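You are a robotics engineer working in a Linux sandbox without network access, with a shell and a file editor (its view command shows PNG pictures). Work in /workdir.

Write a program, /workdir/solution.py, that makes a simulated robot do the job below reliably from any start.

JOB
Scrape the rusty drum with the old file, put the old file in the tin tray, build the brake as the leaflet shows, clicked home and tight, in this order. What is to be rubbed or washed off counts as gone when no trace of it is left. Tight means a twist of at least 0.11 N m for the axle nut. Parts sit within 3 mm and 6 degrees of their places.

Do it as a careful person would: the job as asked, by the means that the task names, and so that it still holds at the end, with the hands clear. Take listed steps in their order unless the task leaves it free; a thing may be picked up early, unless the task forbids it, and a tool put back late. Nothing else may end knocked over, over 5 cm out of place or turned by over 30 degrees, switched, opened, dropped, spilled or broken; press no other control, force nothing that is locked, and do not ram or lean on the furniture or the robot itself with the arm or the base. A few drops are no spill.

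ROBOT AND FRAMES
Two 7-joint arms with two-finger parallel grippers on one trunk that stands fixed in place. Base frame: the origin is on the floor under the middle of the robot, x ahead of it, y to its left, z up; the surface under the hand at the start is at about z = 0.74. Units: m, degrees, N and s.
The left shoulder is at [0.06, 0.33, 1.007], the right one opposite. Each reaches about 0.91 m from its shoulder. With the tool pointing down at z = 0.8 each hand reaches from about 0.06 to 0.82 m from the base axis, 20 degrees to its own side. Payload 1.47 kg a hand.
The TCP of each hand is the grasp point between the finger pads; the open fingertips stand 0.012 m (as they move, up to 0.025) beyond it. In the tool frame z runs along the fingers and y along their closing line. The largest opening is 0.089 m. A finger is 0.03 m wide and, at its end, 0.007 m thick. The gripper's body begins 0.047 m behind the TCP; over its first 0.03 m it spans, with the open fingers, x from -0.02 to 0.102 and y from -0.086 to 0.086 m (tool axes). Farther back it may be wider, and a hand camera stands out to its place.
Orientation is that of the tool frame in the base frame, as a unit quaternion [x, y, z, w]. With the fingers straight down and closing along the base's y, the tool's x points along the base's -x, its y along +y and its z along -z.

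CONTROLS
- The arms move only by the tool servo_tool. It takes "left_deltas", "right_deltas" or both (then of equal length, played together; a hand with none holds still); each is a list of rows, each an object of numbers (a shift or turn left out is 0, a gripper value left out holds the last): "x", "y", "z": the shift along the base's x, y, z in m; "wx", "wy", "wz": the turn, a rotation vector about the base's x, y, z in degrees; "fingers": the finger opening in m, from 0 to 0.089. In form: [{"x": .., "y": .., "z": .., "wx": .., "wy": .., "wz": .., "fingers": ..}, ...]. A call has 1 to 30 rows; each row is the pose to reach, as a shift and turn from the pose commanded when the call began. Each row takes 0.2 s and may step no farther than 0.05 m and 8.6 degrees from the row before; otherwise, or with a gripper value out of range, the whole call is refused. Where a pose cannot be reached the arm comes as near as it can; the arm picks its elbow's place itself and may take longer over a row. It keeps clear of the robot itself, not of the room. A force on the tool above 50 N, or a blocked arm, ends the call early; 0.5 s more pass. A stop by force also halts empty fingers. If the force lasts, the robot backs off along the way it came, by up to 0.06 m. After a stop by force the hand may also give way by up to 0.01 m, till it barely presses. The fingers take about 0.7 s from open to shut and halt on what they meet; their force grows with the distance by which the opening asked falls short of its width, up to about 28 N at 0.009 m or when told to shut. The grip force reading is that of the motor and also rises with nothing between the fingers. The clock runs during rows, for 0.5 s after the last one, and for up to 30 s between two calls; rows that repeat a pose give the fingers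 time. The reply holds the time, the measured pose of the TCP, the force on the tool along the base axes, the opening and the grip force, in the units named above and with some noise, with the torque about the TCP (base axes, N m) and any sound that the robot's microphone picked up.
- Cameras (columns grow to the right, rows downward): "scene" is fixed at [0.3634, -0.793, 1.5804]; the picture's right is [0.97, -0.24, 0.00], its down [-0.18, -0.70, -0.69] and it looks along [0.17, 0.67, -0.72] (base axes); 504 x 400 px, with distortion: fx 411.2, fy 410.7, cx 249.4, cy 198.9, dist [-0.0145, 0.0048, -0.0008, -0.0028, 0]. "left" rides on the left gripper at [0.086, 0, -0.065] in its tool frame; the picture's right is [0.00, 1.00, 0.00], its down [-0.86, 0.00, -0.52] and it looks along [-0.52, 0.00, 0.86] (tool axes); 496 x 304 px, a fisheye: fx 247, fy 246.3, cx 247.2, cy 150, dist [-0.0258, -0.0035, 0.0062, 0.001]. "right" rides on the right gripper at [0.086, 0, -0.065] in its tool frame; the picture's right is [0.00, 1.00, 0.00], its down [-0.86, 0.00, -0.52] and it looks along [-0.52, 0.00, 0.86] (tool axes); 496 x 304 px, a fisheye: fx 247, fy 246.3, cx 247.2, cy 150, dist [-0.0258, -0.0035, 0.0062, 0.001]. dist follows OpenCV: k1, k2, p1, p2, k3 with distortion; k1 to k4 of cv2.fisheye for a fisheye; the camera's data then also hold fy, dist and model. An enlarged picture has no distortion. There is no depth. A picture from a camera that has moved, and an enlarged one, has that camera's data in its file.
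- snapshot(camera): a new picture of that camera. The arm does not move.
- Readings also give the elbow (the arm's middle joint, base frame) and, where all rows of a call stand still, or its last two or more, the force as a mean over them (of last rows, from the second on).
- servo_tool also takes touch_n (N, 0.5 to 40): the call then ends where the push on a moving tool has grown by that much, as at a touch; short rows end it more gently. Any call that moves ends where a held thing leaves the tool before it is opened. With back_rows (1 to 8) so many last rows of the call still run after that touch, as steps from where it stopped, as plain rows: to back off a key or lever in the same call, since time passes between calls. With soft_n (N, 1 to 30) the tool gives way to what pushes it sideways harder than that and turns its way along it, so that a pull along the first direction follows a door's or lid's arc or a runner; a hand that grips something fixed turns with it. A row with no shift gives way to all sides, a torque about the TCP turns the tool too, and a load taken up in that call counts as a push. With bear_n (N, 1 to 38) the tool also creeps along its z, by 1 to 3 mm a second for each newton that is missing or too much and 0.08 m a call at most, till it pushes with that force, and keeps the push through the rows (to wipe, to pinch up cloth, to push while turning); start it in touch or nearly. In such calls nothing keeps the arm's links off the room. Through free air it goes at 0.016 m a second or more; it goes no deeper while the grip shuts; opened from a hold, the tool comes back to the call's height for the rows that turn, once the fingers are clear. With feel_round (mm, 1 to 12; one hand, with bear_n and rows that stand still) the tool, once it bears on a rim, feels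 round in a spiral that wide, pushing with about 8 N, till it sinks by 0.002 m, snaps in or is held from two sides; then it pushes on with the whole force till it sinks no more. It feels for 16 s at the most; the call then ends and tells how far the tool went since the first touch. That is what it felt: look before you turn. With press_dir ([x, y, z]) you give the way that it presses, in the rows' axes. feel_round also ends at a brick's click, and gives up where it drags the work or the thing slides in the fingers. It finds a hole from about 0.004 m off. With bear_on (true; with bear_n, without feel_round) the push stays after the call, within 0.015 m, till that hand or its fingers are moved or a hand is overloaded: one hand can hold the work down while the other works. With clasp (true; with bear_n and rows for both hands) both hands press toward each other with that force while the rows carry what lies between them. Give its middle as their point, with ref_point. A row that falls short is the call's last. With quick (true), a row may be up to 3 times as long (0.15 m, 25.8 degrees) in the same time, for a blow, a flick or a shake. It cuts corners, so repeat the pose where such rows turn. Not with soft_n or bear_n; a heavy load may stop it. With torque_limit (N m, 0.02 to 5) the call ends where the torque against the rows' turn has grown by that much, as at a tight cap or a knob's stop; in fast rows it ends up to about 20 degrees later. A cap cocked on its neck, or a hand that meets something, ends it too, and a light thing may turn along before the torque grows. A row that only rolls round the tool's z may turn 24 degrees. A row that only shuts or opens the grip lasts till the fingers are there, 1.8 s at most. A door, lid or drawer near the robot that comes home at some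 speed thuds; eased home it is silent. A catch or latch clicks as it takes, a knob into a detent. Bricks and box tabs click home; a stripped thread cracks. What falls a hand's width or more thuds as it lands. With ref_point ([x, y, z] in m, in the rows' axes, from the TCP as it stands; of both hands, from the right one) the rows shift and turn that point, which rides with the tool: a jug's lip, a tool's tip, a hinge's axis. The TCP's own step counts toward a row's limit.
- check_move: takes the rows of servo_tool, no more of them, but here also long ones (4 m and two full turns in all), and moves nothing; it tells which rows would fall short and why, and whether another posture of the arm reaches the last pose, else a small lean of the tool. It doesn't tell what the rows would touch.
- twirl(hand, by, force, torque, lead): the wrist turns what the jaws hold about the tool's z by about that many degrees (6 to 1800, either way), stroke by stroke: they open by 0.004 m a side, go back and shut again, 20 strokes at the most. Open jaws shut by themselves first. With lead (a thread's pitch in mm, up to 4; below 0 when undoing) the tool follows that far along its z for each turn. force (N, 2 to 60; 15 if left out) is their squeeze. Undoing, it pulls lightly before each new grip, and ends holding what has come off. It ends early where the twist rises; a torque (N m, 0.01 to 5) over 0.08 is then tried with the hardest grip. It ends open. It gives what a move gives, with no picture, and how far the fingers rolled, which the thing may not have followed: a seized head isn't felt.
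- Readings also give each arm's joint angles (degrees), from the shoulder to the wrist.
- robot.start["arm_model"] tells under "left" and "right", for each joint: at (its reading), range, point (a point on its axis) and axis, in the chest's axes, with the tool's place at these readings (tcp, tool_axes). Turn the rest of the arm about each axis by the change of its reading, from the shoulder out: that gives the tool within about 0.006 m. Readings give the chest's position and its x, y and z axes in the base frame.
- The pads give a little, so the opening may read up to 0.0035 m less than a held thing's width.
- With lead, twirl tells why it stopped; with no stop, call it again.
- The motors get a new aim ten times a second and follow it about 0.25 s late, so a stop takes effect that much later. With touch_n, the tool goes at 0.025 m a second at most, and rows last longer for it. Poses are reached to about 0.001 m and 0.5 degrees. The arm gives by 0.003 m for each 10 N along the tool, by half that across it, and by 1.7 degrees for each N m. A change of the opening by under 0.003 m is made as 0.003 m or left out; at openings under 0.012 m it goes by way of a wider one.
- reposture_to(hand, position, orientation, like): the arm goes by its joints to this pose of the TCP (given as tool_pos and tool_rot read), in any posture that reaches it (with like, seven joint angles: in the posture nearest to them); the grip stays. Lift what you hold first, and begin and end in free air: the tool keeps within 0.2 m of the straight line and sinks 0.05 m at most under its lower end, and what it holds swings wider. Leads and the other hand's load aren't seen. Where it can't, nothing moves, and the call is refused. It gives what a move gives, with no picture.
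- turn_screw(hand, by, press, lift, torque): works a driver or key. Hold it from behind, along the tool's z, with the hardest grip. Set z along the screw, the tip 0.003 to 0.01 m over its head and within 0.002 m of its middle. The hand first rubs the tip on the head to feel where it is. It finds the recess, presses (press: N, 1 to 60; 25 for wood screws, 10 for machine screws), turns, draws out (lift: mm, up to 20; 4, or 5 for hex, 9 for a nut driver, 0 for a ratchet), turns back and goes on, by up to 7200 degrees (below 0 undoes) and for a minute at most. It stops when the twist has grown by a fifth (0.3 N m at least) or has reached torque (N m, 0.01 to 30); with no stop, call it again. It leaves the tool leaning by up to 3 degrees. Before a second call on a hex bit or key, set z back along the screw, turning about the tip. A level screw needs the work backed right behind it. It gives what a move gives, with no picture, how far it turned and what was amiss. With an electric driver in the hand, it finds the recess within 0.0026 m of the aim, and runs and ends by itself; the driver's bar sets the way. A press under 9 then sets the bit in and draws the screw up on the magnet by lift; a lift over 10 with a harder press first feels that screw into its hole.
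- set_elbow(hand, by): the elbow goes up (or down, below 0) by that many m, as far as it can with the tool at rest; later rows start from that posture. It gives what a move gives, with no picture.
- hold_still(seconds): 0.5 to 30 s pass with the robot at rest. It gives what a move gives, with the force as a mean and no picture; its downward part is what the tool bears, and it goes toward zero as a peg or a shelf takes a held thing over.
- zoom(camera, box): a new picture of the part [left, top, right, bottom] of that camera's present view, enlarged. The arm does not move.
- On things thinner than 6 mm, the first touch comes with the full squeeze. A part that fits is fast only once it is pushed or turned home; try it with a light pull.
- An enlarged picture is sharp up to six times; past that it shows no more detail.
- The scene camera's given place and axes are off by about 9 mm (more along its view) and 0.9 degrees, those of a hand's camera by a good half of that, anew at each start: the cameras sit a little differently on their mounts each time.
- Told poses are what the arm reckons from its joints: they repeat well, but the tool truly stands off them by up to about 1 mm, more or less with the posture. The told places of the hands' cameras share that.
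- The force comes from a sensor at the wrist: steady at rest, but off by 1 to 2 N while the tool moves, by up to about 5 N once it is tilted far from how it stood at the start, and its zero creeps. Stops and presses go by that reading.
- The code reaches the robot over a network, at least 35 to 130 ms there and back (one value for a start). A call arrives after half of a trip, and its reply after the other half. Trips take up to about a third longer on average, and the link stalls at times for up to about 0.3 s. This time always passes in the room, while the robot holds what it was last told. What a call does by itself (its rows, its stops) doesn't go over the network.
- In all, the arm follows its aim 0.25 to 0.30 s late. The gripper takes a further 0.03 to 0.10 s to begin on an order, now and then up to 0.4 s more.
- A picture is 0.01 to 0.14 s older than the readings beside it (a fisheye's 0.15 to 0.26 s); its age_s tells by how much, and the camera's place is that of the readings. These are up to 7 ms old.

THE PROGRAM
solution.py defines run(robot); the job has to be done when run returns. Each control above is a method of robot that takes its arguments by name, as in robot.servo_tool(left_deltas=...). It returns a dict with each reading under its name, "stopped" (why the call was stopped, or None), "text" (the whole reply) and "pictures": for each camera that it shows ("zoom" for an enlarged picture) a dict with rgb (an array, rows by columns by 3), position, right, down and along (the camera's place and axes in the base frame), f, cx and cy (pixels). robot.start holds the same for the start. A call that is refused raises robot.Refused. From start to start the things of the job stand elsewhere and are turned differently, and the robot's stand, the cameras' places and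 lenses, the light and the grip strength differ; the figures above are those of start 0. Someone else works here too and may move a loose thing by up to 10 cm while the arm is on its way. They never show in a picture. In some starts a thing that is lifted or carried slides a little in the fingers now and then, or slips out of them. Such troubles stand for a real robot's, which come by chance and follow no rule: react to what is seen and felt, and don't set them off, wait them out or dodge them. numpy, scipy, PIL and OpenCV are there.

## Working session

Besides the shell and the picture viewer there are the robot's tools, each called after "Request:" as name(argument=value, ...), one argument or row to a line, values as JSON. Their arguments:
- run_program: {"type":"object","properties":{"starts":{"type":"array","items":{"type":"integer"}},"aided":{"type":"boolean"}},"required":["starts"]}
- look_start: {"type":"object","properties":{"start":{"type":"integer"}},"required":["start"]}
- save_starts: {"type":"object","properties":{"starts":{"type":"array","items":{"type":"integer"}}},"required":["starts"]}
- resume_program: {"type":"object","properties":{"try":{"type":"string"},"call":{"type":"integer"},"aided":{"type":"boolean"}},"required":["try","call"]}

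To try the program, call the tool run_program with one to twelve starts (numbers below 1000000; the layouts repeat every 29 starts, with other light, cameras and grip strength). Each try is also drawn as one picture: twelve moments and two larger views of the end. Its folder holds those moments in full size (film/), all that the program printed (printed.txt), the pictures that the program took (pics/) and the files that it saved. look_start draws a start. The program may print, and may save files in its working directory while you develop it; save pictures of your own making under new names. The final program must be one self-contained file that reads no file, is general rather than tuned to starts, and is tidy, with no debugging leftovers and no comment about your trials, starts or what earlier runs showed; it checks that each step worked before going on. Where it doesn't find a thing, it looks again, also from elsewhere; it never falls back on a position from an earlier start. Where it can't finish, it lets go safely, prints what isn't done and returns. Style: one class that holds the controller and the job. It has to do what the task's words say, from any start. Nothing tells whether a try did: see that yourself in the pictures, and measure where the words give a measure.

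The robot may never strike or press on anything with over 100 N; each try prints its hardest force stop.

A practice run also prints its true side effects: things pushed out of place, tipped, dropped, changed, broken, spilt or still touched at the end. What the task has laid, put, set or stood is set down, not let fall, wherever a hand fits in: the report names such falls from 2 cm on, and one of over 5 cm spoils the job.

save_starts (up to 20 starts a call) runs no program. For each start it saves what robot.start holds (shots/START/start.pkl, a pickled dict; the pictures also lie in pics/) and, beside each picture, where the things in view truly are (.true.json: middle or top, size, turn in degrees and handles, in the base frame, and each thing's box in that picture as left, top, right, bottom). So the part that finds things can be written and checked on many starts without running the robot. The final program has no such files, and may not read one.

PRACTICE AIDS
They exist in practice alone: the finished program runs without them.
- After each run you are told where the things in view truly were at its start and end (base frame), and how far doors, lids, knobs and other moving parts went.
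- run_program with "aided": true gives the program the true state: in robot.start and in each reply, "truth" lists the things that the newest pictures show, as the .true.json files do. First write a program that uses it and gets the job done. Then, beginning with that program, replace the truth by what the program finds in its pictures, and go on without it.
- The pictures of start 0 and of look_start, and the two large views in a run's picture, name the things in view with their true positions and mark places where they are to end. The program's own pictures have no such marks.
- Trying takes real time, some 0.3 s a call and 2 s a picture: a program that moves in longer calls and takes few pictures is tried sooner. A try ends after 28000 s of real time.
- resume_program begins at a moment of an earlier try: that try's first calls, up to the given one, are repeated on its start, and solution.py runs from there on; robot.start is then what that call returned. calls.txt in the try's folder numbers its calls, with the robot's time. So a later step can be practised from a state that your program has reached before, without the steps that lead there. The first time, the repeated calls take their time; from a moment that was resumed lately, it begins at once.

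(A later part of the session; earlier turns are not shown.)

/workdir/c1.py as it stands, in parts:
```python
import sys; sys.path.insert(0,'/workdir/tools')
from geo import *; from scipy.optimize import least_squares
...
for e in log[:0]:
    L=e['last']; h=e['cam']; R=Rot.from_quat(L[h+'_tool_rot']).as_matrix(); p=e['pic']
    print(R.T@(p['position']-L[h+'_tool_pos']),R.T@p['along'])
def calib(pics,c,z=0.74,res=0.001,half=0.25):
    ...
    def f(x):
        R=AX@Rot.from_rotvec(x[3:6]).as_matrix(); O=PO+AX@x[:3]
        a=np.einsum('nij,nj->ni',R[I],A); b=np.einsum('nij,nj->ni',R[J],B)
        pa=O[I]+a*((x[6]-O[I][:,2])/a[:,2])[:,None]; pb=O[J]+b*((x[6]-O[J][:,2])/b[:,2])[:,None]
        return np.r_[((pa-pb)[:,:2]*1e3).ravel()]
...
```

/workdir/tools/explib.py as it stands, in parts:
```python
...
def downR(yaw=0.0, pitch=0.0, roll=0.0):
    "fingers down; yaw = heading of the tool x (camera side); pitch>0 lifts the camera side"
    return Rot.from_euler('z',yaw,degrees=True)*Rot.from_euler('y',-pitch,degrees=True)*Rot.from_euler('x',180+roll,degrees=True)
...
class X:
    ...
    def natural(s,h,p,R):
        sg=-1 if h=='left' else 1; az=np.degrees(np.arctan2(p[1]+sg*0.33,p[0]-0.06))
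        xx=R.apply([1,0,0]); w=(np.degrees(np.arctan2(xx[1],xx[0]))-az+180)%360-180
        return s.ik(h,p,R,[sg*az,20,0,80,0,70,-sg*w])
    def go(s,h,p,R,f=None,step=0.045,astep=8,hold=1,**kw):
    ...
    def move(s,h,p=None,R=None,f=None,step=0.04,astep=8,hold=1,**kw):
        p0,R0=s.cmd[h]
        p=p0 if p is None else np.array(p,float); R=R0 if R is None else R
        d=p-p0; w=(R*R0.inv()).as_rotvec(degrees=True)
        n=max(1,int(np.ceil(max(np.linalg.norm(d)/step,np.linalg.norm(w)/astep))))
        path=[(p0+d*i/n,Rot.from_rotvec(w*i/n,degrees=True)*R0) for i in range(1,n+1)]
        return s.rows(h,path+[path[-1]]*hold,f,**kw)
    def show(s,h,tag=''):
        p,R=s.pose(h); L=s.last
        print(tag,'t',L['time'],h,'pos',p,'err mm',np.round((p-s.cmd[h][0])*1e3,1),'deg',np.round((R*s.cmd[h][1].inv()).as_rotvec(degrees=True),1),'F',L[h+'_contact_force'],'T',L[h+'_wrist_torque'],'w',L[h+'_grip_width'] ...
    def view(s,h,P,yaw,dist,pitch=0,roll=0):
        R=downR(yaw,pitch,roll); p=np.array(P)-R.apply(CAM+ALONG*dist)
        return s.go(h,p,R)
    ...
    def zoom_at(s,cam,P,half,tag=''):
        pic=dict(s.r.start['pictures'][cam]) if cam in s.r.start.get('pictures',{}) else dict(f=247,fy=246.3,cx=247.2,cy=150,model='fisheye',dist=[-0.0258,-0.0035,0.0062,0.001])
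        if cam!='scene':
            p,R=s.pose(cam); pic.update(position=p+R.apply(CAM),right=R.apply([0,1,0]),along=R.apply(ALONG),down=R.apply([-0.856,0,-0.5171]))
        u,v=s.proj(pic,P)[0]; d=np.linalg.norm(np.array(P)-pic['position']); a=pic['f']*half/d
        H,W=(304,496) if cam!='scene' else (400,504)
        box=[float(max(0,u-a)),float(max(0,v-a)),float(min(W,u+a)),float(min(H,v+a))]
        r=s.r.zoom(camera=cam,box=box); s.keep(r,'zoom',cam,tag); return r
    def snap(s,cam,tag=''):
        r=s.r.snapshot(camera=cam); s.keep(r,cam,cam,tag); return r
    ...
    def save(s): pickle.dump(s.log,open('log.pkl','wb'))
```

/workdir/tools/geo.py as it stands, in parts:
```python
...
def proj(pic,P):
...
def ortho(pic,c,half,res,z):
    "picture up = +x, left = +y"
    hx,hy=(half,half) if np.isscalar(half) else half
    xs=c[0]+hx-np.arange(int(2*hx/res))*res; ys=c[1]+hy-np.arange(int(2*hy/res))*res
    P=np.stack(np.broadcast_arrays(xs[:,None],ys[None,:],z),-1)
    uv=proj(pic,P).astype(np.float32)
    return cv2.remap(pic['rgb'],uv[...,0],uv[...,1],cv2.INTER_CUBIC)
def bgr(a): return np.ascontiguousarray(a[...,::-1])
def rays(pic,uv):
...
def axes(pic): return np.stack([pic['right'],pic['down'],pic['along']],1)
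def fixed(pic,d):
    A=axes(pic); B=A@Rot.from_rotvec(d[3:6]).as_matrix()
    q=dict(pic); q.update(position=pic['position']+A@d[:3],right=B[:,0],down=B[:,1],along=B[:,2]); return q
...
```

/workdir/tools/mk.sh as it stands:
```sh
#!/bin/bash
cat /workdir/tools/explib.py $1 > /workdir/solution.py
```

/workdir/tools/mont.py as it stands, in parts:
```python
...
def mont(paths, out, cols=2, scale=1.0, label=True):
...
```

View /workdir/view/b.png

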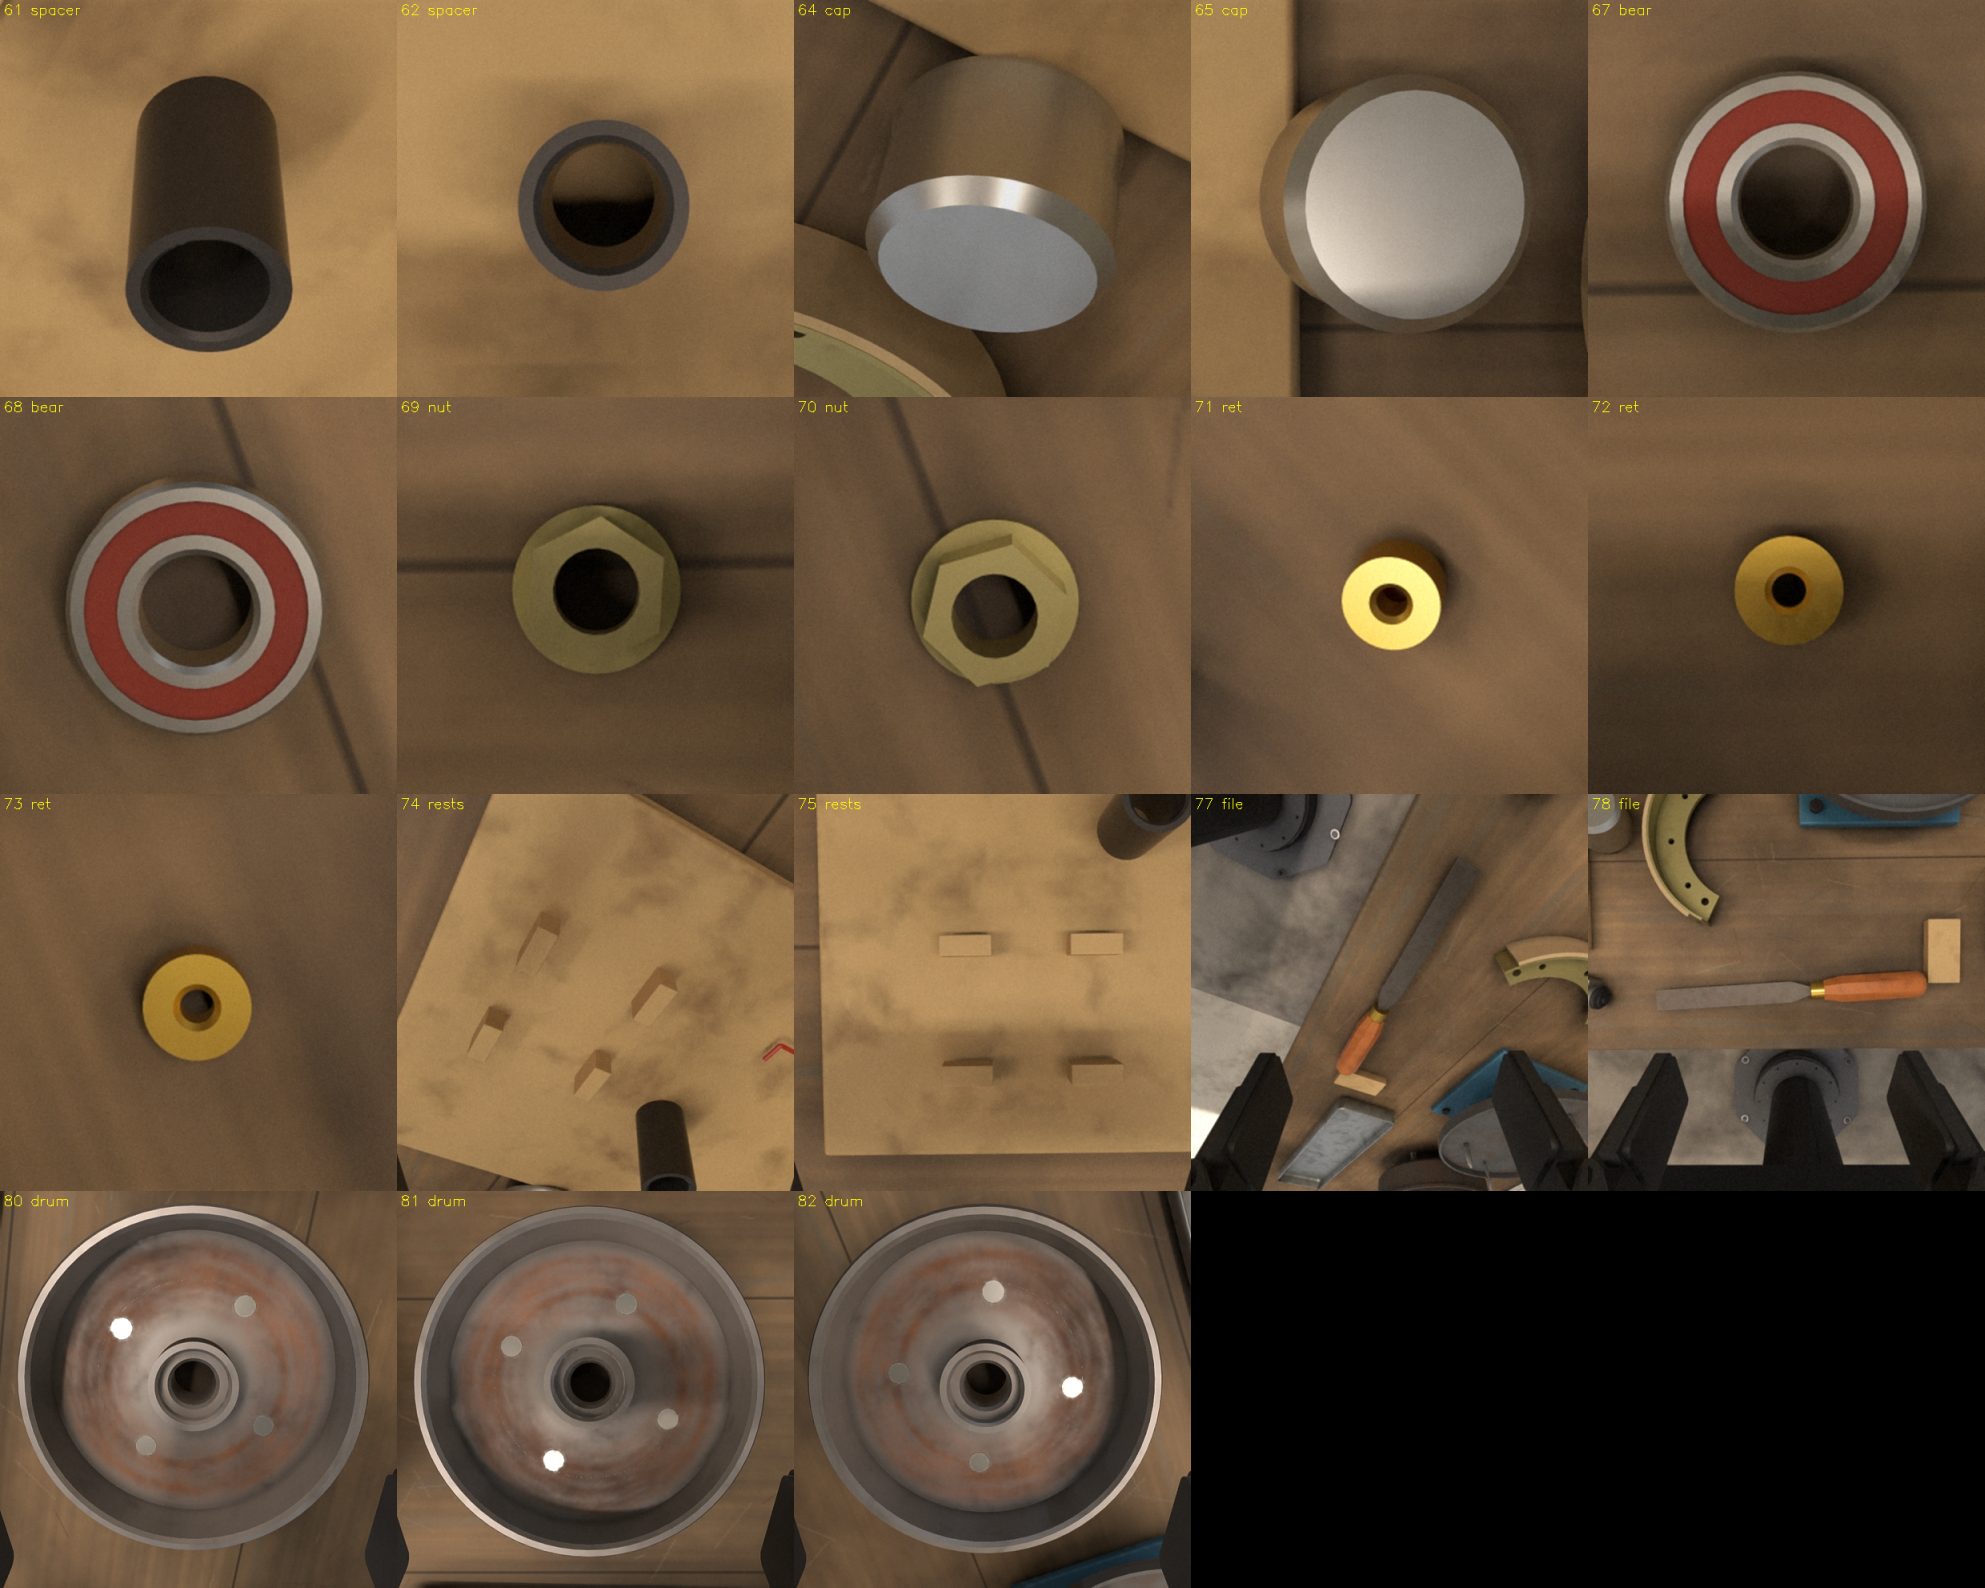

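```bash
cd /workdir; cat >> tools/explib.py <<'EOF'
    def repost(s,h,p,R):
        q,e=s.natural(h,np.array(p),R)
        s.last=s.r.reposture_to(hand=h,position=[float(v) for v in p],orientation=[float(v) for v in R.as_quat()],like=[float(v) for v in q])
        s.cmd[h]=[np.array(p,float),R]; s.show(h,'repost')
EOF
cat > e1.py <<'EOF'
def run(robot):
    x=X(robot)
    x.repost('right',[0.40,-0.33,1.05],downR(90))
    x.repost('left',[0.40,0.30,1.05],downR(-90))
    P=np.array([0.646,-0.298,0.77])
    x.view('right',P,0,0.2,30)
    for d in ([0.04,0.04],[0.04,-0.04],[-0.04,0.04],[-0.04,-0.04]): x.zoom_at('right',P+[*d,0],0.05,'floor')
    x.go('right',[0.40,-0.33,1.0],downR(0,0))
    x.view('right',P,0,0.30,30+65); x.show('right'); x.zoom_at('right',P,0.11,'side')
    x.view('right',P,0,0.34,30+75); x.show('right'); x.zoom_at('right',P,0.11,'side')
    x.view('right',P,0,0.27,30+45); x.show('right'); x.zoom_at('right',P,0.11,'side')
    x.go('right',[0.40,-0.33,1.05],downR(0,0))
    # gripper from the other hand
    G=np.array([0.45,0.0,0.95])
    x.go('right',G,downR(0)); 
    x.view('left',G+[0,0,0.04],90+180,0.26,30+85); x.show('left')
    x.zoom_at('left',G+[0.03,0,0.05],0.12,'grip')
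    x.go('right',G,downR(90))
    for f in (0.089,0.06,0.04,0.02,0.0):
        x.move('right',f=f,hold=4); x.show('right'); x.zoom_at('left',G+[0,0,0.03],0.09,'grip%g'%f); x.snap('right','own%g'%f)
    x.go('right',G,downR(0)); x.zoom_at('left',G+[0.03,0,0.05],0.12,'grip');x.zoom_at('left',G+[0.0,0,0.0],0.04,'grip')
    x.save()
EOF
tools/mk.sh e1.py
```

```text
(no output)
```

Request:
run_program(
  starts=[0],
  aided=true,
)

```text
start 0: the program ran to its end; ended at 50 s after 37 calls; force stops 1, the hardest at 99 N; side effects: none; picture: runs/008_start0/film.png
truly, at the start (base frame, m): old file middle [0.381, 0.027, 0.752], turned 93.0 degrees; rusty drum middle [0.646, -0.298, 0.776], turned -160.0 degrees; tray top [0.452, -0.317, 0.744], turned -91.0 degrees; new brake shoe middle [0.519, 0.121, 0.755], turned 91.0 degrees; hold-down spring middle [0.382, 0.384, 0.747], turned 152.0 degrees; wheel bearing middle [0.719, 0.141, 0.746], turned -75.0 degrees; new brake shoe middle [0.864, 0.411, 0.755], turned -9.0 degrees; wheel bearing middle [0.748, 0.273, 0.758], turned 2.0 degrees; bearing spacer middle [0.554, 0.305, 0.772], turned 59.0 degrees; wheel cylinder middle [0.383, 0.226, 0.751], turned -105.0 degrees; return spring middle [0.625, 0.371, 0.757], turned 177.0 degrees; spring retainer middle [0.818, 0.184, 0.744], turned 71.0 degrees; return spring middle [0.607, 0.473, 0.751], turned 124.0 degrees; axle nut middle [0.701, 0.071, 0.746], turned 26.0 degrees; grease cap middle [0.541, 0.197, 0.764], turned 92.0 degrees; tin tray middle [0.452, -0.317, 0.75], turned -91.0 degrees
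truly, at the end (base frame, m): old file middle [0.381, 0.027, 0.752], turned 93.0 degrees; rusty drum middle [0.646, -0.298, 0.776], turned -160.0 degrees; tray top [0.452, -0.317, 0.744], turned -91.0 degrees; new brake shoe middle [0.519, 0.121, 0.755], turned 91.0 degrees; hold-down spring middle [0.382, 0.384, 0.747], turned 152.0 degrees; wheel bearing middle [0.719, 0.141, 0.746], turned -75.0 degrees; new brake shoe middle [0.864, 0.411, 0.755], turned -9.0 degrees; wheel bearing middle [0.748, 0.273, 0.758], turned 2.0 degrees; bearing spacer middle [0.554, 0.305, 0.772], turned 59.0 degrees; wheel cylinder middle [0.383, 0.226, 0.751], turned -105.0 degrees; return spring middle [0.625, 0.371, 0.757], turned 177.0 degrees; spring retainer middle [0.818, 0.184, 0.744], turned 71.0 degrees; return spring middle [0.607, 0.473, 0.751], turned 124.0 degrees; spring retainer middle [0.633, 0.089, 0.744], turned -108.0 degrees; axle nut middle [0.701, 0.071, 0.746], turned 26.0 degrees; grease cap middle [0.541, 0.197, 0.764], turned 92.0 degrees
left pos [0.3997 0.3002 1.0493] err mm [-0.3  0.2 -0.7] deg [-0.2  0.1  0.2] F [-0.1, 0.1, -0.1] T [-0.02, -0.01, 0.0] w 0.0888 0.1 q [5.4, -26.9, -0.5, 129.0, 0.0, 78.0, -84.8] {}
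UNREACH [ 0.449 -0.298  0.822] 0.13473358782113762
SHORT ['time: 14.5', 'right hand out of reach, approached as far as the arm can: row 11 (row 11: joint 7 at its end (1 is at the shoulder); short by 0.015 m and 7.0 degrees)', "right joints allow a turn about the tool's z of: [0.0, -350.0]"]
 t 14.5 right pos [ 0.4414 -0.3028  0.8508] err mm [0. 0. 0.] deg [0. 0. 0.] F [0.3, -0.5, -0.3] T [0.02, -0.03, 0.07] w 0.0888 0.1 q [63.1, -4.6, -56.4, 176.3, -172.6, 73.9, 175.2] {}
UNREACH [ 0.4046 -0.298   0.7981] 0.17222404855111187
STOP stopped in row 23 (right hand): the force on the tool passed its limit at 99 N (the readings are from after the stop); the commanded pose is now the measured one
 t 19.6 right pos [ 0.43   -0.2898  0.8317] err mm [0. 0. 0.] deg [0. 0. 0.] F [-0.1, -0.1, 0.9] T [0.02, 0.08, 0.03] w 0.0888 0.1 q [90.1, 31.5, -49.0, 173.1, -140.3, 81.0, 60.1] {}
UNREACH [ 0.4995 -0.298   0.8646] 0.013698184554751667
 t 24.4 right pos [ 0.5002 -0.2984  0.8671] err mm [ 0.7 -0.4  2.5] deg [-1.3  1.5 -0.8] F [0.1, -0.3, 0.0] T [0.02, 0.01, 0.05] w 0.0888 0.1 q [74.2, -10.2, -69.8, 163.4, -169.9, 54.9, 165.2] {}
UNREACH [0.45   0.1631 0.9672] 0.053554958447013926
 t 34.5 left pos [0.4505 0.1634 0.9672] err mm [0.5 0.3 0. ] deg [-0.3 -0.1  0.1] F [0.0, -0.9, -0.9] T [-0.21, 0.03, 0.13] w 0.0888 0.2 q [7.2, 33.6, -21.5, 130.9, 91.2, 128.4, -160.9] {}
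 t 39.4 right pos [ 0.4504 -0.0005  0.9521] err mm [ 0.4 -0.5  2.1] deg [-1.3 -1.   1. ] F [-0.3, -0.1, 0.2] T [0.02, -0.05, 0.0] w 0.0888 0.0 q [68.2, 9.8, -29.1, 109.0, 3.5, 62.6, -53.2] {}
 t 41.3 right pos [ 0.4504 -0.0005  0.9521] err mm [ 0.4 -0.5  2.1] deg [-1.3 -1.   1. ] F [0.0, -0.1, 0.3] T [0.01, -0.01, 0.0] w 0.0599 0.0 q [68.2, 9.8, -29.1, 109.0, 3.5, 62.6, -53.2] {}
 t 43.2 right pos [ 0.4504 -0.0005  0.9521] err mm [ 0.4 -0.5  2.1] deg [-1.3 -1.   1. ] F [0.0, 0.1, 0.4] T [-0.01, 0.0, 0.0] w 0.04 0.1 q [68.2, 9.8, -29.1, 109.0, 3.5, 62.6, -53.2] {}
 t 45.1 right pos [ 0.4504 -0.0005  0.9521] err mm [ 0.4 -0.5  2.1] deg [-1.3 -1.   1. ] F [-0.1, 0.0, 0.1] T [0.0, -0.02, 0.0] w 0.02 0.1 q [68.2, 9.8, -29.1, 109.0, 3.5, 62.6, -53.2] {}
 t 47.0 right pos [ 0.4504 -0.0005  0.9521] err mm [ 0.4 -0.5  2.1] deg [-1.3 -1.   1. ] F [0.0, -0.1, 0.3] T [0.01, 0.0, 0.0] w 0.0 21.9 q [68.2, 9.8, -29.1, 109.0, 3.5, 62.6, -53.2] {}
```

```bash
cd /workdir; cat > tools/showlog.py <<'EOF'
import sys; sys.path.insert(0,'/workdir/tools')
from geo import *; from mont import mont
import glob,re
run=sorted(glob.glob('/workdir/runs/%s*'%sys.argv[1]))[-1]
log=pickle.load(open(run+'/log.pkl','rb'))
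pat=sys.argv[2]; ims=[]
for i,e in enumerate(log):
    if re.search(pat,f"{i} {e['tag']}"):
        a=bgr(e['pic']['rgb']); cv2.putText(a,f"{i} {e['tag']}",(4,18),0,0.6,(0,255,255),1); ims.append(a)
mont(ims,'/workdir/view/a.png',int(sys.argv[3]),float(sys.argv[4])); print(run,len(log),len(ims))
EOF
python3 tools/showlog.py 008 'floor|side|grip' 5 0.8
```

```text
/workdir/runs/008_start0 20 15
```

View /workdir/view/a.png

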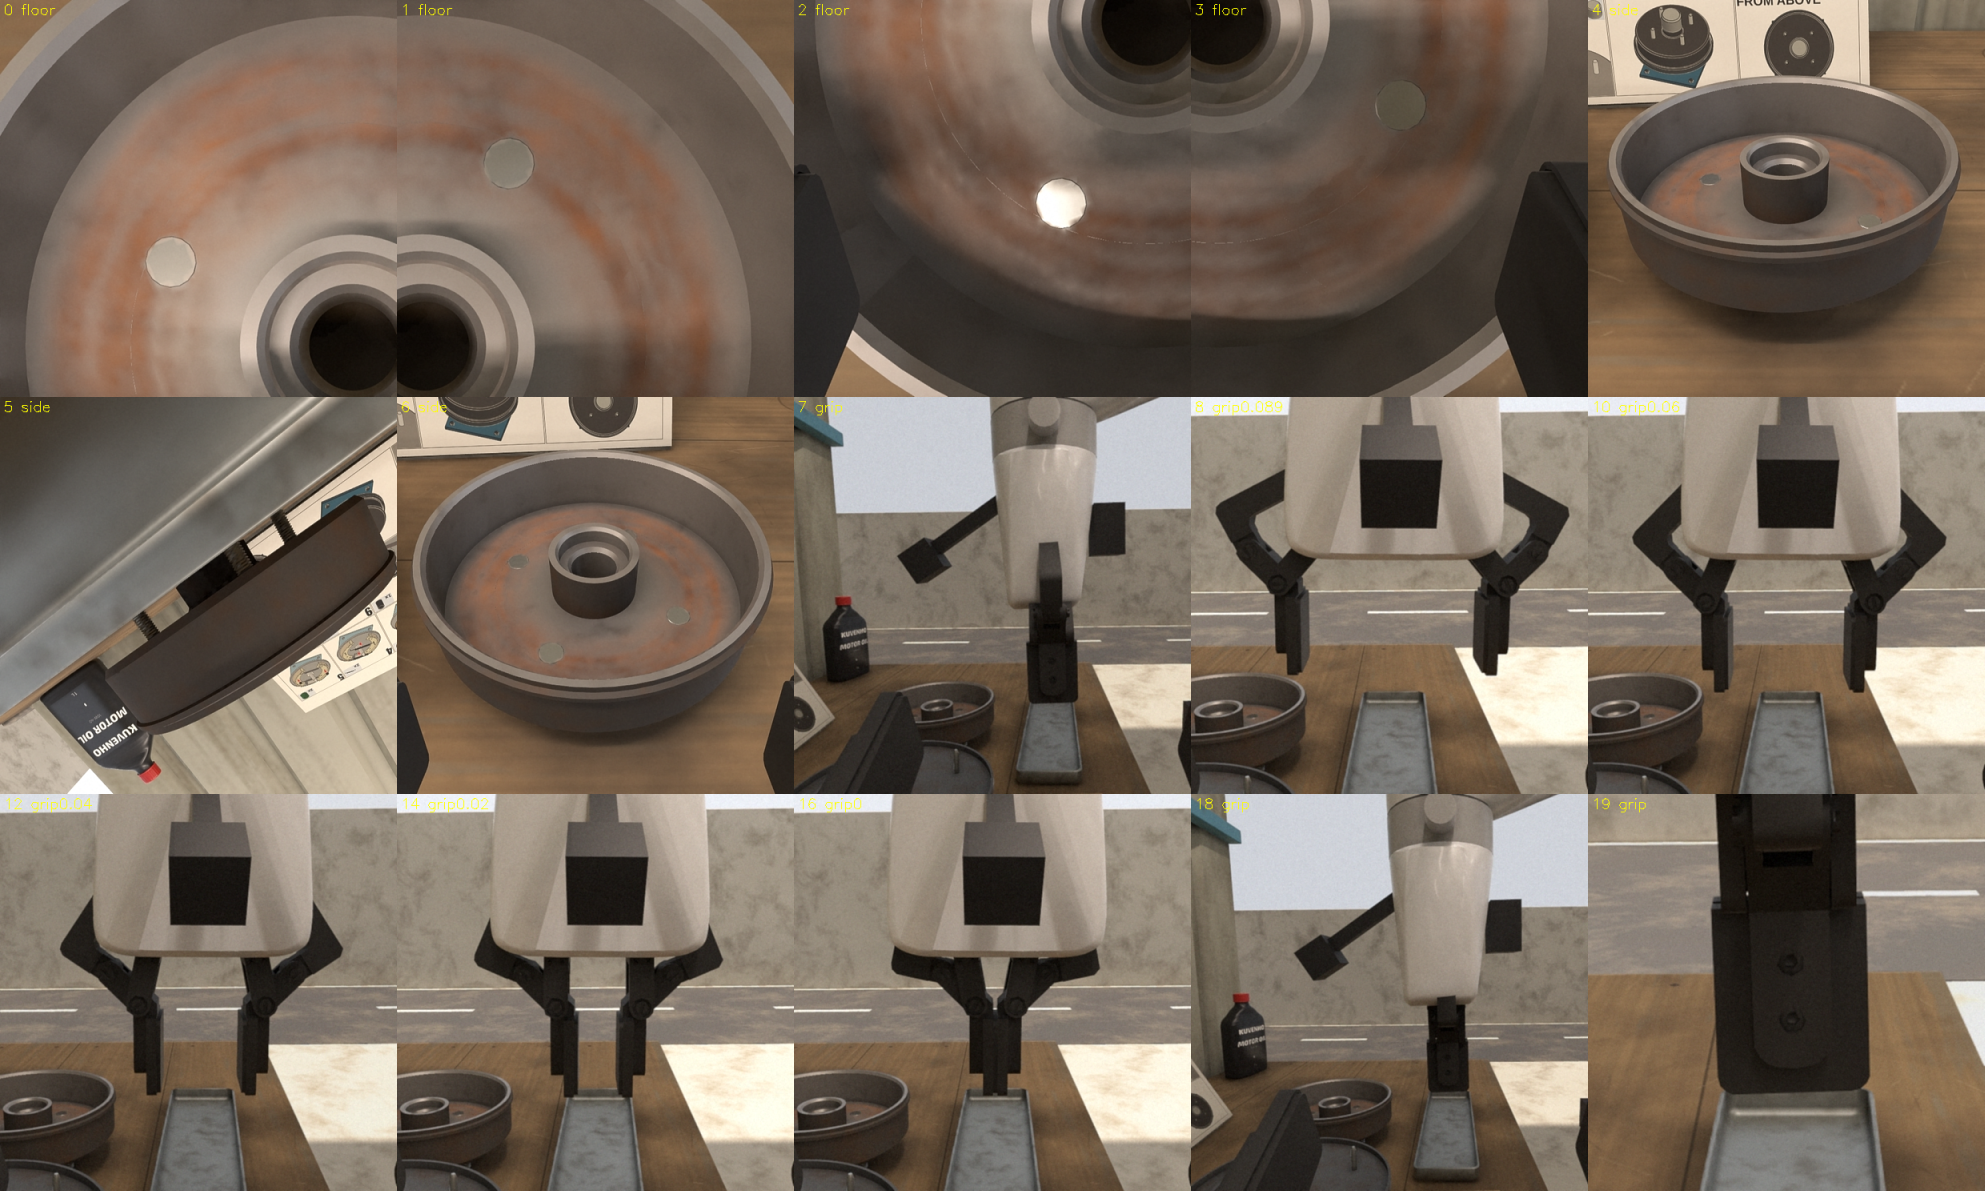

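```bash
cd /workdir; cat > c2.py <<'EOF'
import sys; sys.path.insert(0,'/workdir/tools')
from geo import *; from scipy.optimize import least_squares
from scipy.sparse.csgraph import connected_components
from scipy.sparse import coo_matrix
log=pickle.load(open(sys.argv[1],'rb'))
def tracks(pics,c,z=0.745,res=0.001,half=0.25):
    sift=cv2.SIFT_create(contrastThreshold=0.008); F=[]
    for p in pics:
        o=cv2.cvtColor(ortho(p,c,half,res,z),cv2.COLOR_RGB2GRAY)
        k=sift.detect(o,cv2.erode((o>0).astype(np.uint8),np.ones((15,15))))
        seen={}
        for q in k:
            q.angle=0
            if q.size<12: seen[q.pt]=q
        k,d=sift.compute(o,list(seen.values())); xy=np.array([q.pt for q in k])-0.25
        P=np.stack([c[0]+half-xy[:,1]*res,c[1]+half-xy[:,0]*res,np.full(len(xy),z)],1)
        F.append((P,rays(p,proj(p,P)),d))
    off=np.cumsum([0]+[len(f[0]) for f in F]); E=[]
    for i in range(len(pics)):
        for j in range(i):
            for a,b in cv2.BFMatcher().knnMatch(F[i][2],F[j][2],k=2):
                if a.distance<0.7*b.distance and np.linalg.norm(F[i][0][a.queryIdx]-F[j][0][a.trainIdx])<0.02: E.append((off[i]+a.queryIdx,off[j]+a.trainIdx))
    E=np.array(E); n,lab=connected_components(coo_matrix((np.ones(len(E)),E.T),(off[-1],)*2),directed=False)
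    view=np.repeat(np.arange(len(pics)),np.diff(off)); ray=np.vstack([f[1] for f in F])
    keep=np.bincount(lab)[lab]>=4
    return view[keep],np.unique(lab[keep],return_inverse=True)[1],ray[keep]
def calib(pics,c,**kw):
    view,tr,ray=tracks(pics,c,**kw); n=tr.max()+1
    AX=np.array([axes(p) for p in pics]); PO=np.array([p['position'] for p in pics])
    w=np.ones(len(tr))
    def f(x,full=False):
        R=AX@Rot.from_rotvec(x[3:6]).as_matrix(); O=(PO+AX@x[:3])[view]
        d=np.einsum('nij,nj->ni',R[view],ray); N=np.eye(3)-d[:,:,None]*d[:,None,:]
        A=np.zeros((n,3,3)); b=np.zeros((n,3)); np.add.at(A,tr,N*w[:,None,None]); np.add.at(b,tr,np.einsum('nij,nj->ni',N,O)*w[:,None])
        P=np.linalg.solve(A+1e-9*np.eye(3),b[...,None])[...,0]
        e=np.einsum('nij,nj->ni',N,P[tr]-O)*1e3
        return (e,P) if full else (e*np.sqrt(w)[:,None]).ravel()
    x=np.zeros(6)
    for sc in (5,3,2,1,1,0.5,0.5,0.3,0.3,0.3):
        x=least_squares(f,x,x_scale=1e-3).x; e,P=f(x,True); r=np.linalg.norm(e,axis=1); w=1/(1+(r/sc)**2)**2+1e-6
    print(len(tr),n,(r<0.5).sum(),'mm',x[:3]*1e3,'deg',np.degrees(x[3:6]),'med',np.median(r), 'z',np.percentile(P[:,2],[10,30,50,70]))
    return x,[np.mean(e[(view==i)&(r<1)],0) for i in range(len(pics))]
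out={}
for h,c in(('left',(0.52,0.27)),('right',(0.5,-0.25))):
    raw=[e['pic'] for e in log if 'model' in e['pic'] and e['tag']=='cal' and e['cam']==h]; zm=[e['pic'] for e in log if 'model' not in e['pic'] and e['tag']=='cal' and e['cam']==h]
    calib(raw,c); calib(raw[:7],c)
    x,e=calib(zm,c,res=0.0005,half=0.18); print(np.round(e,2).T); calib(zm[::2],c,res=0.0005,half=0.18); calib(zm[1::2],c,res=0.0005,half=0.18); out[h]=x
pickle.dump(out,open('cal0.pkl','wb'))
for e in log[:24:2]:
    L=e['last']; h=e['cam']; R=Rot.from_quat(L[h+'_tool_rot']).as_matrix(); p=e['pic']
    print(R.T@(p['position']-L[h+'_tool_pos']),R.T@p['along'], p['position']-log[log.index(e)+1]['pic']['position'] if 0 else '')
for i in range(0,24,2): print((log[i]['pic']['position']-log[i+1]['pic']['position'])*1e3, (log[i]['pic']['along']-log[i+1]['pic']['along'])*1e3)
EOF
sed -i 's/, p\[.position.\]-log\[log.index.*$/)/' c2.py
time python3 c2.py runs/007_start0/log.pkl
```

```text
1124 193 275 mm [ -1.6808  -3.51   222.5914] deg [ 0.2903  4.4073 -5.2666] med 2.9685143463279227 z [0.739  0.7457 0.7474 0.7491]
239 49 236 mm [  0.0726  48.5614 159.4932] deg [-76.2169   9.5994 -68.7536] med 0.09908301703240077 z [0.8492 0.8492 0.8493 0.8494]
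865 155 312 mm [ 5.9459  0.5609 36.6952] deg [ 0.1291 -1.8373  2.6455] med 0.9555869760147475 z [0.7434 0.7517 0.7529 0.757 ]
[[ 0.03 -0.05 -0.14  0.01  0.12  0.09  0.09 -0.11  0.05 -0.    0.04  0.11]
 [-0.06  0.06 -0.06 -0.1  -0.08 -0.05  0.03 -0.06  0.04 -0.04  0.18  0.17]
 [-0.06  0.01 -0.06 -0.02 -0.1   0.   -0.03 -0.01  0.01  0.03  0.15 -0.06]]
127 26 68 mm [ 0.8453 -3.1453 -4.7531] deg [-0.7595 -0.4042  0.5469] med 0.40569733020721854 z [0.7399 0.752  0.7526 0.7573]
86 19 30 mm [ 1.4143  3.6924 49.1693] deg [ 1.1293 -0.6953  3.0926] med 0.8358741163803421 z [0.7471 0.7517 0.7529 0.7587]
1268 206 643 mm [ 0.5005  3.2466 14.1225] deg [-0.4143  0.6314 -0.6823] med 0.48711232506165714 z [0.7408 0.7441 0.7448 0.7472]
332 73 314 mm [  0.008   30.1525 190.0016] deg [ 25.5334  20.2563 -56.2148] med 0.11200974139259992 z [0.8161 0.8177 0.8188 0.8206]
1395 230 829 mm [ 1.0684  4.5118 11.2677] deg [-0.1     0.3531 -0.2433] med 0.36060098172995664 z [0.7408 0.7416 0.7447 0.7453]
[[ 0.27 -0.07 -0.13 -0.05  0.09 -0.08 -0.04  0.21 -0.07  0.04 -0.03 -0.16]
 [-0.17  0.03 -0.2   0.06 -0.07 -0.    0.12 -0.04  0.04 -0.23  0.04  0.43]
 [ 0.01 -0.03  0.   -0.02 -0.01 -0.01 -0.09  0.01  0.06  0.04  0.07 -0.1 ]]
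254 56 165 mm [ 0.2435  5.4293 11.0252] deg [ 0.1187  0.5349 -0.2537] med 0.2791920575227823 z [0.7402 0.7409 0.7422 0.7445]
260 54 154 mm [-1.2798  5.4604  4.2899] deg [ 0.0159  0.9978 -1.9487] med 0.29514941040858433 z [0.7409 0.7415 0.7419 0.7451]
[ 0.0862 -0.0006 -0.0653] [-0.5175 -0.0008  0.8557]
[ 0.0866 -0.0003 -0.0651] [-0.5168 -0.0013  0.8561]
[ 0.0867  0.     -0.0654] [-0.516  -0.0028  0.8566]
[ 0.0865  0.0003 -0.0653] [-0.5159 -0.0005  0.8567]
[ 0.0863  0.0005 -0.0655] [-0.5147  0.0003  0.8574]
[ 0.0859  0.0002 -0.065 ] [-0.5165  0.0016  0.8563]
[ 0.0858  0.0003 -0.0653] [-0.5177  0.0002  0.8556]
[ 0.0865  0.0002 -0.0652] [-0.5167  0.0024  0.8561]
[ 0.0869  0.0003 -0.0649] [-0.5159 -0.0009  0.8566]
[ 0.087  -0.0003 -0.0652] [-0.5171 -0.0021  0.8559]
[ 0.0867 -0.     -0.0653] [-0.5162  0.0005  0.8565]
[ 0.0867  0.0005 -0.0651] [-0.5158 -0.0001  0.8567]
[0. 0. 0.] [ 0.  -0.1 -0.1]
[0.1 0.  0. ] [-0.1  0.1  0. ]
[0.1 0.  0. ] [-0.1  0.   0. ]
[-0.1  0.   0.1] [ 0.1  0.  -0.1]
[0. 0. 0.] [ 0.  -0.1  0. ]
[0. 0. 0.] [0.3 0.  0. ]
[0. 0. 0.] [0.2 0.2 0. ]
[ 0.  -0.1  0. ] [-0.1  0.2  0. ]
[0. 0. 0.] [0.1 0.1 0. ]
[0. 0. 0.] [0.1 0.  0. ]
[0.1 0.  0. ] [0. 0. 0.]
[0.1 0.1 0. ] [ 0.4 -0.2 -0.2]
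real	0m24.408s
user	0m39.894s
sys	0m1.071s
```

```bash
cd /workdir; python3 - <<'EOF'
s=open('c2.py').read()
s=s.replace("e=np.einsum('nij,nj->ni',N,P[tr]-O)*1e3","e=np.einsum('nij,nj->ni',N,P[tr]-O)*250/np.linalg.norm(P[tr]-O,axis=1)[:,None]")
s=s.replace("(e*np.sqrt(w)[:,None]).ravel()","np.r_[(e*np.sqrt(w)[:,None]).ravel(),x[:3]/0.004*0.5,x[3:]/0.01*0.5]")
s=s.replace("    calib(raw,c); calib(raw[:7],c)\n","    if h=='left': zm+=[e['pic'] for e in log if e['tag'] in('rests','spacer','rs1')]\n    calib(raw,c)\n")
s=s[:s.index("for e in log[:24:2]")]
open('c2.py','w').write(s)
EOF
python3 c2.py runs/007_start0/log.pkl; python3 - <<'EOF'
import sys; sys.path.insert(0,'/workdir/tools')
from geo import *
for e in pickle.load(open('/workdir/runs/008_start0/log.pkl','rb')):
    if e['tag'].startswith(('own','grip0')):
        L=e['last']; h=e['cam']; R=Rot.from_quat(L[h+'_tool_rot']).as_matrix(); p=e['pic']
        print(h,R.T@(p['position']-L[h+'_tool_pos']),R.T@p['along'],R.T@p['right'],L[h+'_tool_rot'])
EOF
```

```text
1124 193 468 mm [-0.2764 -2.5291  1.8363] deg [-0.7285  0.0248  0.4129] med 0.7735074235568242 z [0.7409 0.7507 0.752  0.7562]
1103 194 480 mm [ 0.2705 -2.7177 -4.1536] deg [-0.6699 -0.2235  0.5173] med 0.6423762662252732 z [0.7408 0.7517 0.7527 0.7579]
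[[-0.13 -0.11 -0.01  0.1   0.07  0.2   0.02  0.02 -0.    0.04 -0.16 -0.06  0.07  0.02  0.01 -0.02  0.27  0.07 -0.26 -0.33 -0.21]
 [-0.09  0.05  0.06 -0.01 -0.07  0.08  0.05 -0.16  0.1  -0.04  0.1   0.03  0.03  0.06 -0.32  0.04 -0.12 -0.   -0.38 -0.17 -0.23]
 [-0.16  0.02  0.03 -0.05 -0.02 -0.04 -0.01 -0.03  0.04 -0.05  0.21  0.02 -0.03 -0.01 -0.04  0.01 -0.02 -0.01  0.06 -0.11 -0.17]]
216 44 102 mm [ 0.6771 -3.2994 -3.3664] deg [-0.7331 -0.3562  0.3831] med 0.6380258280997115 z [0.7493 0.7517 0.7529 0.7578]
97 21 55 mm [ 0.0836 -0.7514 -1.9612] deg [-0.2133 -0.1735  0.4766] med 0.331492306947811 z [0.7487 0.7513 0.7526 0.7581]
1268 206 658 mm [1.6817 3.5899 1.5081] deg [-0.3857  0.3537 -0.3194] med 0.4661756208316317 z [0.7398 0.7432 0.7439 0.7458]
1395 230 816 mm [0.8525 4.1913 0.7131] deg [-0.2222  0.4227 -0.3774] med 0.35949048256877536 z [0.7402 0.7408 0.7441 0.7446]
[[ 0.26 -0.06 -0.12 -0.02  0.08 -0.06 -0.01  0.23 -0.1   0.11 -0.03 -0.16]
 [-0.17 -0.01 -0.17  0.07 -0.06 -0.    0.12 -0.06  0.09 -0.22  0.07  0.36]
 [ 0.02 -0.03  0.04 -0.01  0.    0.02 -0.04 -0.02  0.02  0.01  0.05 -0.11]]
254 56 164 mm [0.6264 4.4509 0.6884] deg [-0.1626  0.4339 -0.0414] med 0.284127733056497 z [0.7396 0.7402 0.7424 0.744 ]
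260 54 148 mm [ 1.0308  4.8983 -0.2241] deg [-0.1396  0.3954 -0.5733] med 0.338387063825463 z [0.7409 0.7411 0.7421 0.7451]
left [ 0.0868  0.     -0.0643] [-0.5171 -0.0012  0.8559] [-0.0022  1.     -0.    ] [0.379, -0.379, 0.597, 0.597]
right [ 0.0874  0.0005 -0.0653] [-0.5168  0.0014  0.8561] [ 0.0006  1.     -0.0012] [0.701, 0.713, -0.002, 0.014]
left [ 0.0868  0.     -0.0643] [-0.5171 -0.0012  0.8559] [-0.0022  1.     -0.    ] [0.379, -0.379, 0.597, 0.597]
right [ 0.0874  0.0005 -0.0653] [-0.5169  0.0014  0.8561] [ 0.0006  1.     -0.0012] [0.701, 0.713, -0.002, 0.014]
left [ 0.0868  0.     -0.0643] [-0.5171 -0.0012  0.8559] [-0.0022  1.     -0.    ] [0.379, -0.379, 0.597, 0.597]
right [ 0.0874  0.0005 -0.0653] [-0.5169  0.0014  0.8561] [ 0.0006  1.     -0.0012] [0.701, 0.713, -0.002, 0.014]
left [ 0.0868  0.     -0.0643] [-0.5171 -0.0012  0.8559] [-0.0022  1.     -0.    ] [0.379, -0.379, 0.597, 0.597]
right [ 0.0874  0.0005 -0.0653] [-0.5168  0.0014  0.8561] [ 0.0006  1.     -0.0012] [0.701, 0.713, -0.002, 0.014]
left [ 0.0868  0.     -0.0643] [-0.5171 -0.0012  0.8559] [-0.0022  1.     -0.    ] [0.379, -0.379, 0.597, 0.597]
right [ 0.0874  0.0005 -0.0653] [-0.5169  0.0014  0.8561] [ 0.0006  1.     -0.0012] [0.701, 0.713, -0.002, 0.014]
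numpy/_core/fromnumeric.py:3860: RuntimeWarning: Mean of empty slice.
  return _methods._mean(a, axis=axis, dtype=dtype,
numpy/_core/_methods.py:136: RuntimeWarning: invalid value encountered in divide
  ret = um.true_divide(
```

```bash
cd /workdir; cat >> tools/geo.py <<'EOF'
def field(pic,blur=0.8,floor=0.02):
    "double-angle edge field"
    a=np.log(pic['rgb'].astype(np.float32)+12); a=cv2.GaussianBlur(a,(0,0),0.7)
    gx=cv2.Sobel(a,-1,1,0)/8; gy=cv2.Sobel(a,-1,0,1)/8
    J=np.dstack([(gx*gx-gy*gy).mean(2),(2*gx*gy).mean(2),(gx*gx+gy*gy).mean(2)])
    if blur: J=cv2.GaussianBlur(J,(0,0),blur)
    return J[...,:2]/(np.sqrt(J[...,2:]*0.1**2)+J[...,2:]*0.5+floor**2)
def sample(img,uv):
    uv=np.asarray(uv,np.float32); sh=uv.shape[:-1]; n=int(np.prod(sh)); w=4096; m=-(-n//w)*w
    b=np.full((m,2),-9,np.float32); b[:n]=uv.reshape(-1,2)
    o=cv2.remap(img,b.reshape(-1,w,2),None,cv2.INTER_LINEAR)
    return o.reshape(m,-1)[:n].reshape(*sh,-1)
def edgescore(pic,F,P,T):
    a=proj(pic,P); t=proj(pic,P+T*1e-4)-a; t/=np.linalg.norm(t,axis=-1,keepdims=True)+1e-12
    f=sample(F,a); return f[...,0]*(t[...,1]**2-t[...,0]**2)-2*f[...,1]*t[...,0]*t[...,1]
def rzmap(pics,c,rs,zs,n=48,R=np.eye(3),span=(0,360)):
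    a=np.radians(np.linspace(*span,n,endpoint=False)); S=0
    P=np.stack(np.broadcast_arrays(rs[None,:,None]*np.cos(a),rs[None,:,None]*np.sin(a),zs[:,None,None]),-1)@R.T+c
    T=np.stack([-np.sin(a),np.cos(a),0*a],-1)@R.T
    for p in pics: S=S+edgescore(p,field(p),P,T).mean(-1)
    return S/len(pics)
def tri(pics,uvs):
    A=0;b=0
    for p,uv in zip(pics,uvs):
        d=axes(p)@rays(p,uv)[0]; N=np.eye(3)-np.outer(d,d); A=A+N; b=b+N@p['position']
    return np.linalg.solve(A,b)
def match(pic,P,T,rng,img=None):
    a=proj(pic,P); t=proj(pic,P+T*1e-4)-a; t/=np.linalg.norm(t,axis=-1,keepdims=True)+1e-12; n=t[:,::-1]*[1,-1]
    s=np.arange(-rng-1,rng+1.01,0.5)
    if img is None: img=np.sqrt(pic['rgb'].astype(np.float32)+4)
    pr=sum(sample(img,a[:,None]+n[:,None]*s[None,:,None]+t[:,None]*k) for k in(-1.5,0,1.5))/3
    g=np.linalg.norm(pr[:,4:]-pr[:,:-4],axis=-1); s=s[2:-2]
    pk=(g[:,1:-1]>=g[:,:-2])&(g[:,1:-1]>=g[:,2:])
    i=np.argmax(pk*g[:,1:-1]*np.exp(-0.5*(s[1:-1]/rng*1.3)**2),1)+1; k=np.arange(len(i))
    l,m,r=g[k,i-1],g[k,i],g[k,i+1]; d=s[i]+0.25*(l-r)/np.minimum(l-2*m+r,-1e-6)
    H,W=img.shape[:2]; ok=pk[k,i-1]&(a>rng+3).all(1)&(a<[W-rng-3,H-rng-3]).all(1)
    return a+n*d[:,None],n,ok*np.clip(m/0.8,0,1)
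def fit(fn,x,pics,ranges=(8,5,3,2,1.5,1.5),scale=None,prior=None,verbose=False):
    "fn(x,i)->(pic,P,T,visible)"
    x=np.array(x,float); x0=x.copy(); imgs=[np.sqrt(p['rgb'].astype(np.float32)+4) for p in pics]
    for rng in ranges:
        M=[]
        for i in range(len(pics)):
            p,P,T,v=fn(x,i); q,n,w=match(p,P,T,rng,imgs[i]); M.append((q,n,w*v))
        def res(x):
            out=[]
            for i,(q,n,w) in enumerate(M):
                p,P,T,v=fn(x,i); out.append(((proj(p,P)-q)*n).sum(1))
            return np.concatenate(out)
        w0=np.concatenate([m[2] for m in M]); r0=res(x)
        J=np.stack([(res(x+np.eye(len(x))[k]*1e-6)-r0)/1e-6 for k in range(len(x))],1); d=np.zeros(len(x))
        L=np.diag(1/np.square(prior)) if prior is not None else np.eye(len(x))*1e2
        for _ in range(5):
            r=r0+J@d; w=w0/(1+(r/(rng*0.35))**2)**2
            d=-np.linalg.solve((J.T*w)@J+L,(J.T*w)@r0+(L@(x-x0) if prior is not None else 0))
        x=x+d
    if verbose: print('fit: n',(w0>0.3).sum(),'med px',np.median(np.abs(r[w0>0.3])))
    return x
def circle(c,r,n=40,span=(0,360)):
    a=np.radians(np.linspace(*span,n,endpoint=False)); u=np.stack([np.cos(a),np.sin(a),0*a],1)
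    return np.array(c)+r*u,np.stack([-u[:,1],u[:,0],0*a],1)
def line(a,b,n=8):
    a,b=np.array(a,float),np.array(b,float); t=(np.arange(n)+0.5)[:,None]/n
    return a+(b-a)*t,np.tile((b-a)/np.linalg.norm(b-a),(n,1))
def sil(a,b,r,eye,n=8):
    P,T=line(a,b,n); e=eye-P; e-=T*(e*T).sum(1)[:,None]; d=np.linalg.norm(e,axis=1)[:,None]; e/=d
    k=np.minimum(r/d,1); s=np.cross(T,e)*np.sqrt(1-k*k)
    return np.vstack([P+r*(e*k+s),P+r*(e*k-s)]),np.vstack([T,T])
def cat(l): return np.vstack([a for a,b in l]),np.vstack([b for a,b in l])
def draw(pic,P,scale=2,col=(0,255,0)):
    a=cv2.resize(bgr(pic['rgb']),None,fx=scale,fy=scale,interpolation=cv2.INTER_CUBIC)
    for u,v in (proj(pic,P)+0.5)*scale-0.5:
        if abs(u)<1e4 and abs(v)<1e4: cv2.circle(a,(int(u*16),int(v*16)),16,col,-1,cv2.LINE_AA,4)
    return a
def peaks(S,rs,zs,k=12):
    m=(S==cv2.dilate(S,np.ones((7,7)))); i,j=np.nonzero(m); o=np.argsort(-S[i,j])[:k]
    return [(round(rs[b]*1e3,1),round(zs[a]*1e3,1),round(float(S[a,b]),2)) for a,b in zip(i[o],j[o])]
EOF
cat > m1.py <<'EOF'
import sys; sys.path.insert(0,'/workdir/tools')
from geo import *; from mont import mont
log=pickle.load(open('runs/006_start0/log.pkl','rb'))
d=np.r_[0.3e-3,-2.7e-3,-3.5e-3,np.radians([-0.7,-0.22,0.5])]
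raw=[e['pic'] for e in log if 'model' not in e['pic']]
pics=[fixed(p,d) for p in raw]
k=1/0.8
def P(*l):
    return tri([pics[i] for i,u,v in l],[((u-(i%4)*397)*k,(v-(i//4)*397)*k) for i,u,v in l])
print('top',P((0,223,277),(4,218,686),(5,584,656),(7,1373,655),(10,1013,1040)))
print('pinL',P((0,293,279),(4,242,719),(7,1271,613),(10,1041,1099)))
print('pinR',P((0,135,143),(5,588,683),(7,1483,611),(10,968,907)))
print('anchL',P((0,332,194),(4,313,667),(7,1325,678),(10,1100,1029)))
print('anchR',P((0,243,104),(4,302,557),(7,1434,677),(10,1064,920)))
c=P((0,223,277),(4,218,686),(5,584,656),(7,1373,655),(10,1013,1040))*[1,1,0]
rs=np.arange(0.003,0.11,0.0004); zs=np.arange(0.77,0.90,0.0004)
print(peaks(rzmap([pics[i] for i in(0,4,5,6,7,10)],c,rs,zs),rs,zs,16))
EOF
python3 m1.py
```

```text
top [ 0.6138 -0.0608  0.8938]
pinL [0.6143 0.0081 0.8367]
pinR [ 0.6149 -0.1294  0.8369]
anchL [ 0.5591 -0.0211  0.8257]
anchR [ 0.5596 -0.1008  0.8258]
[(np.float64(99.4), np.float64(807.2), 0.76), (np.float64(16.2), np.float64(812.8), 0.66), (np.float64(100.6), np.float64(799.2), 0.66), (np.float64(5.0), np.float64(894.8), 0.46), (np.float64(6.2), np.float64(877.2), 0.31), (np.float64(8.6), np.float64(812.4), 0.21), (np.float64(8.6), np.float64(828.8), 0.21), (np.float64(67.0), np.float64(845.6), 0.18), (np.float64(8.6), np.float64(841.2), 0.17), (np.float64(4.2), np.float64(788.8), 0.15), (np.float64(59.8), np.float64(859.2), 0.14), (np.float64(63.4), np.float64(858.4), 0.14), (np.float64(60.2), np.float64(854.8), 0.14), (np.float64(58.6), np.float64(864.4), 0.13), (np.float64(67.8), np.float64(856.0), 0.13), (np.float64(56.2), np.float64(864.0), 0.13)]
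```

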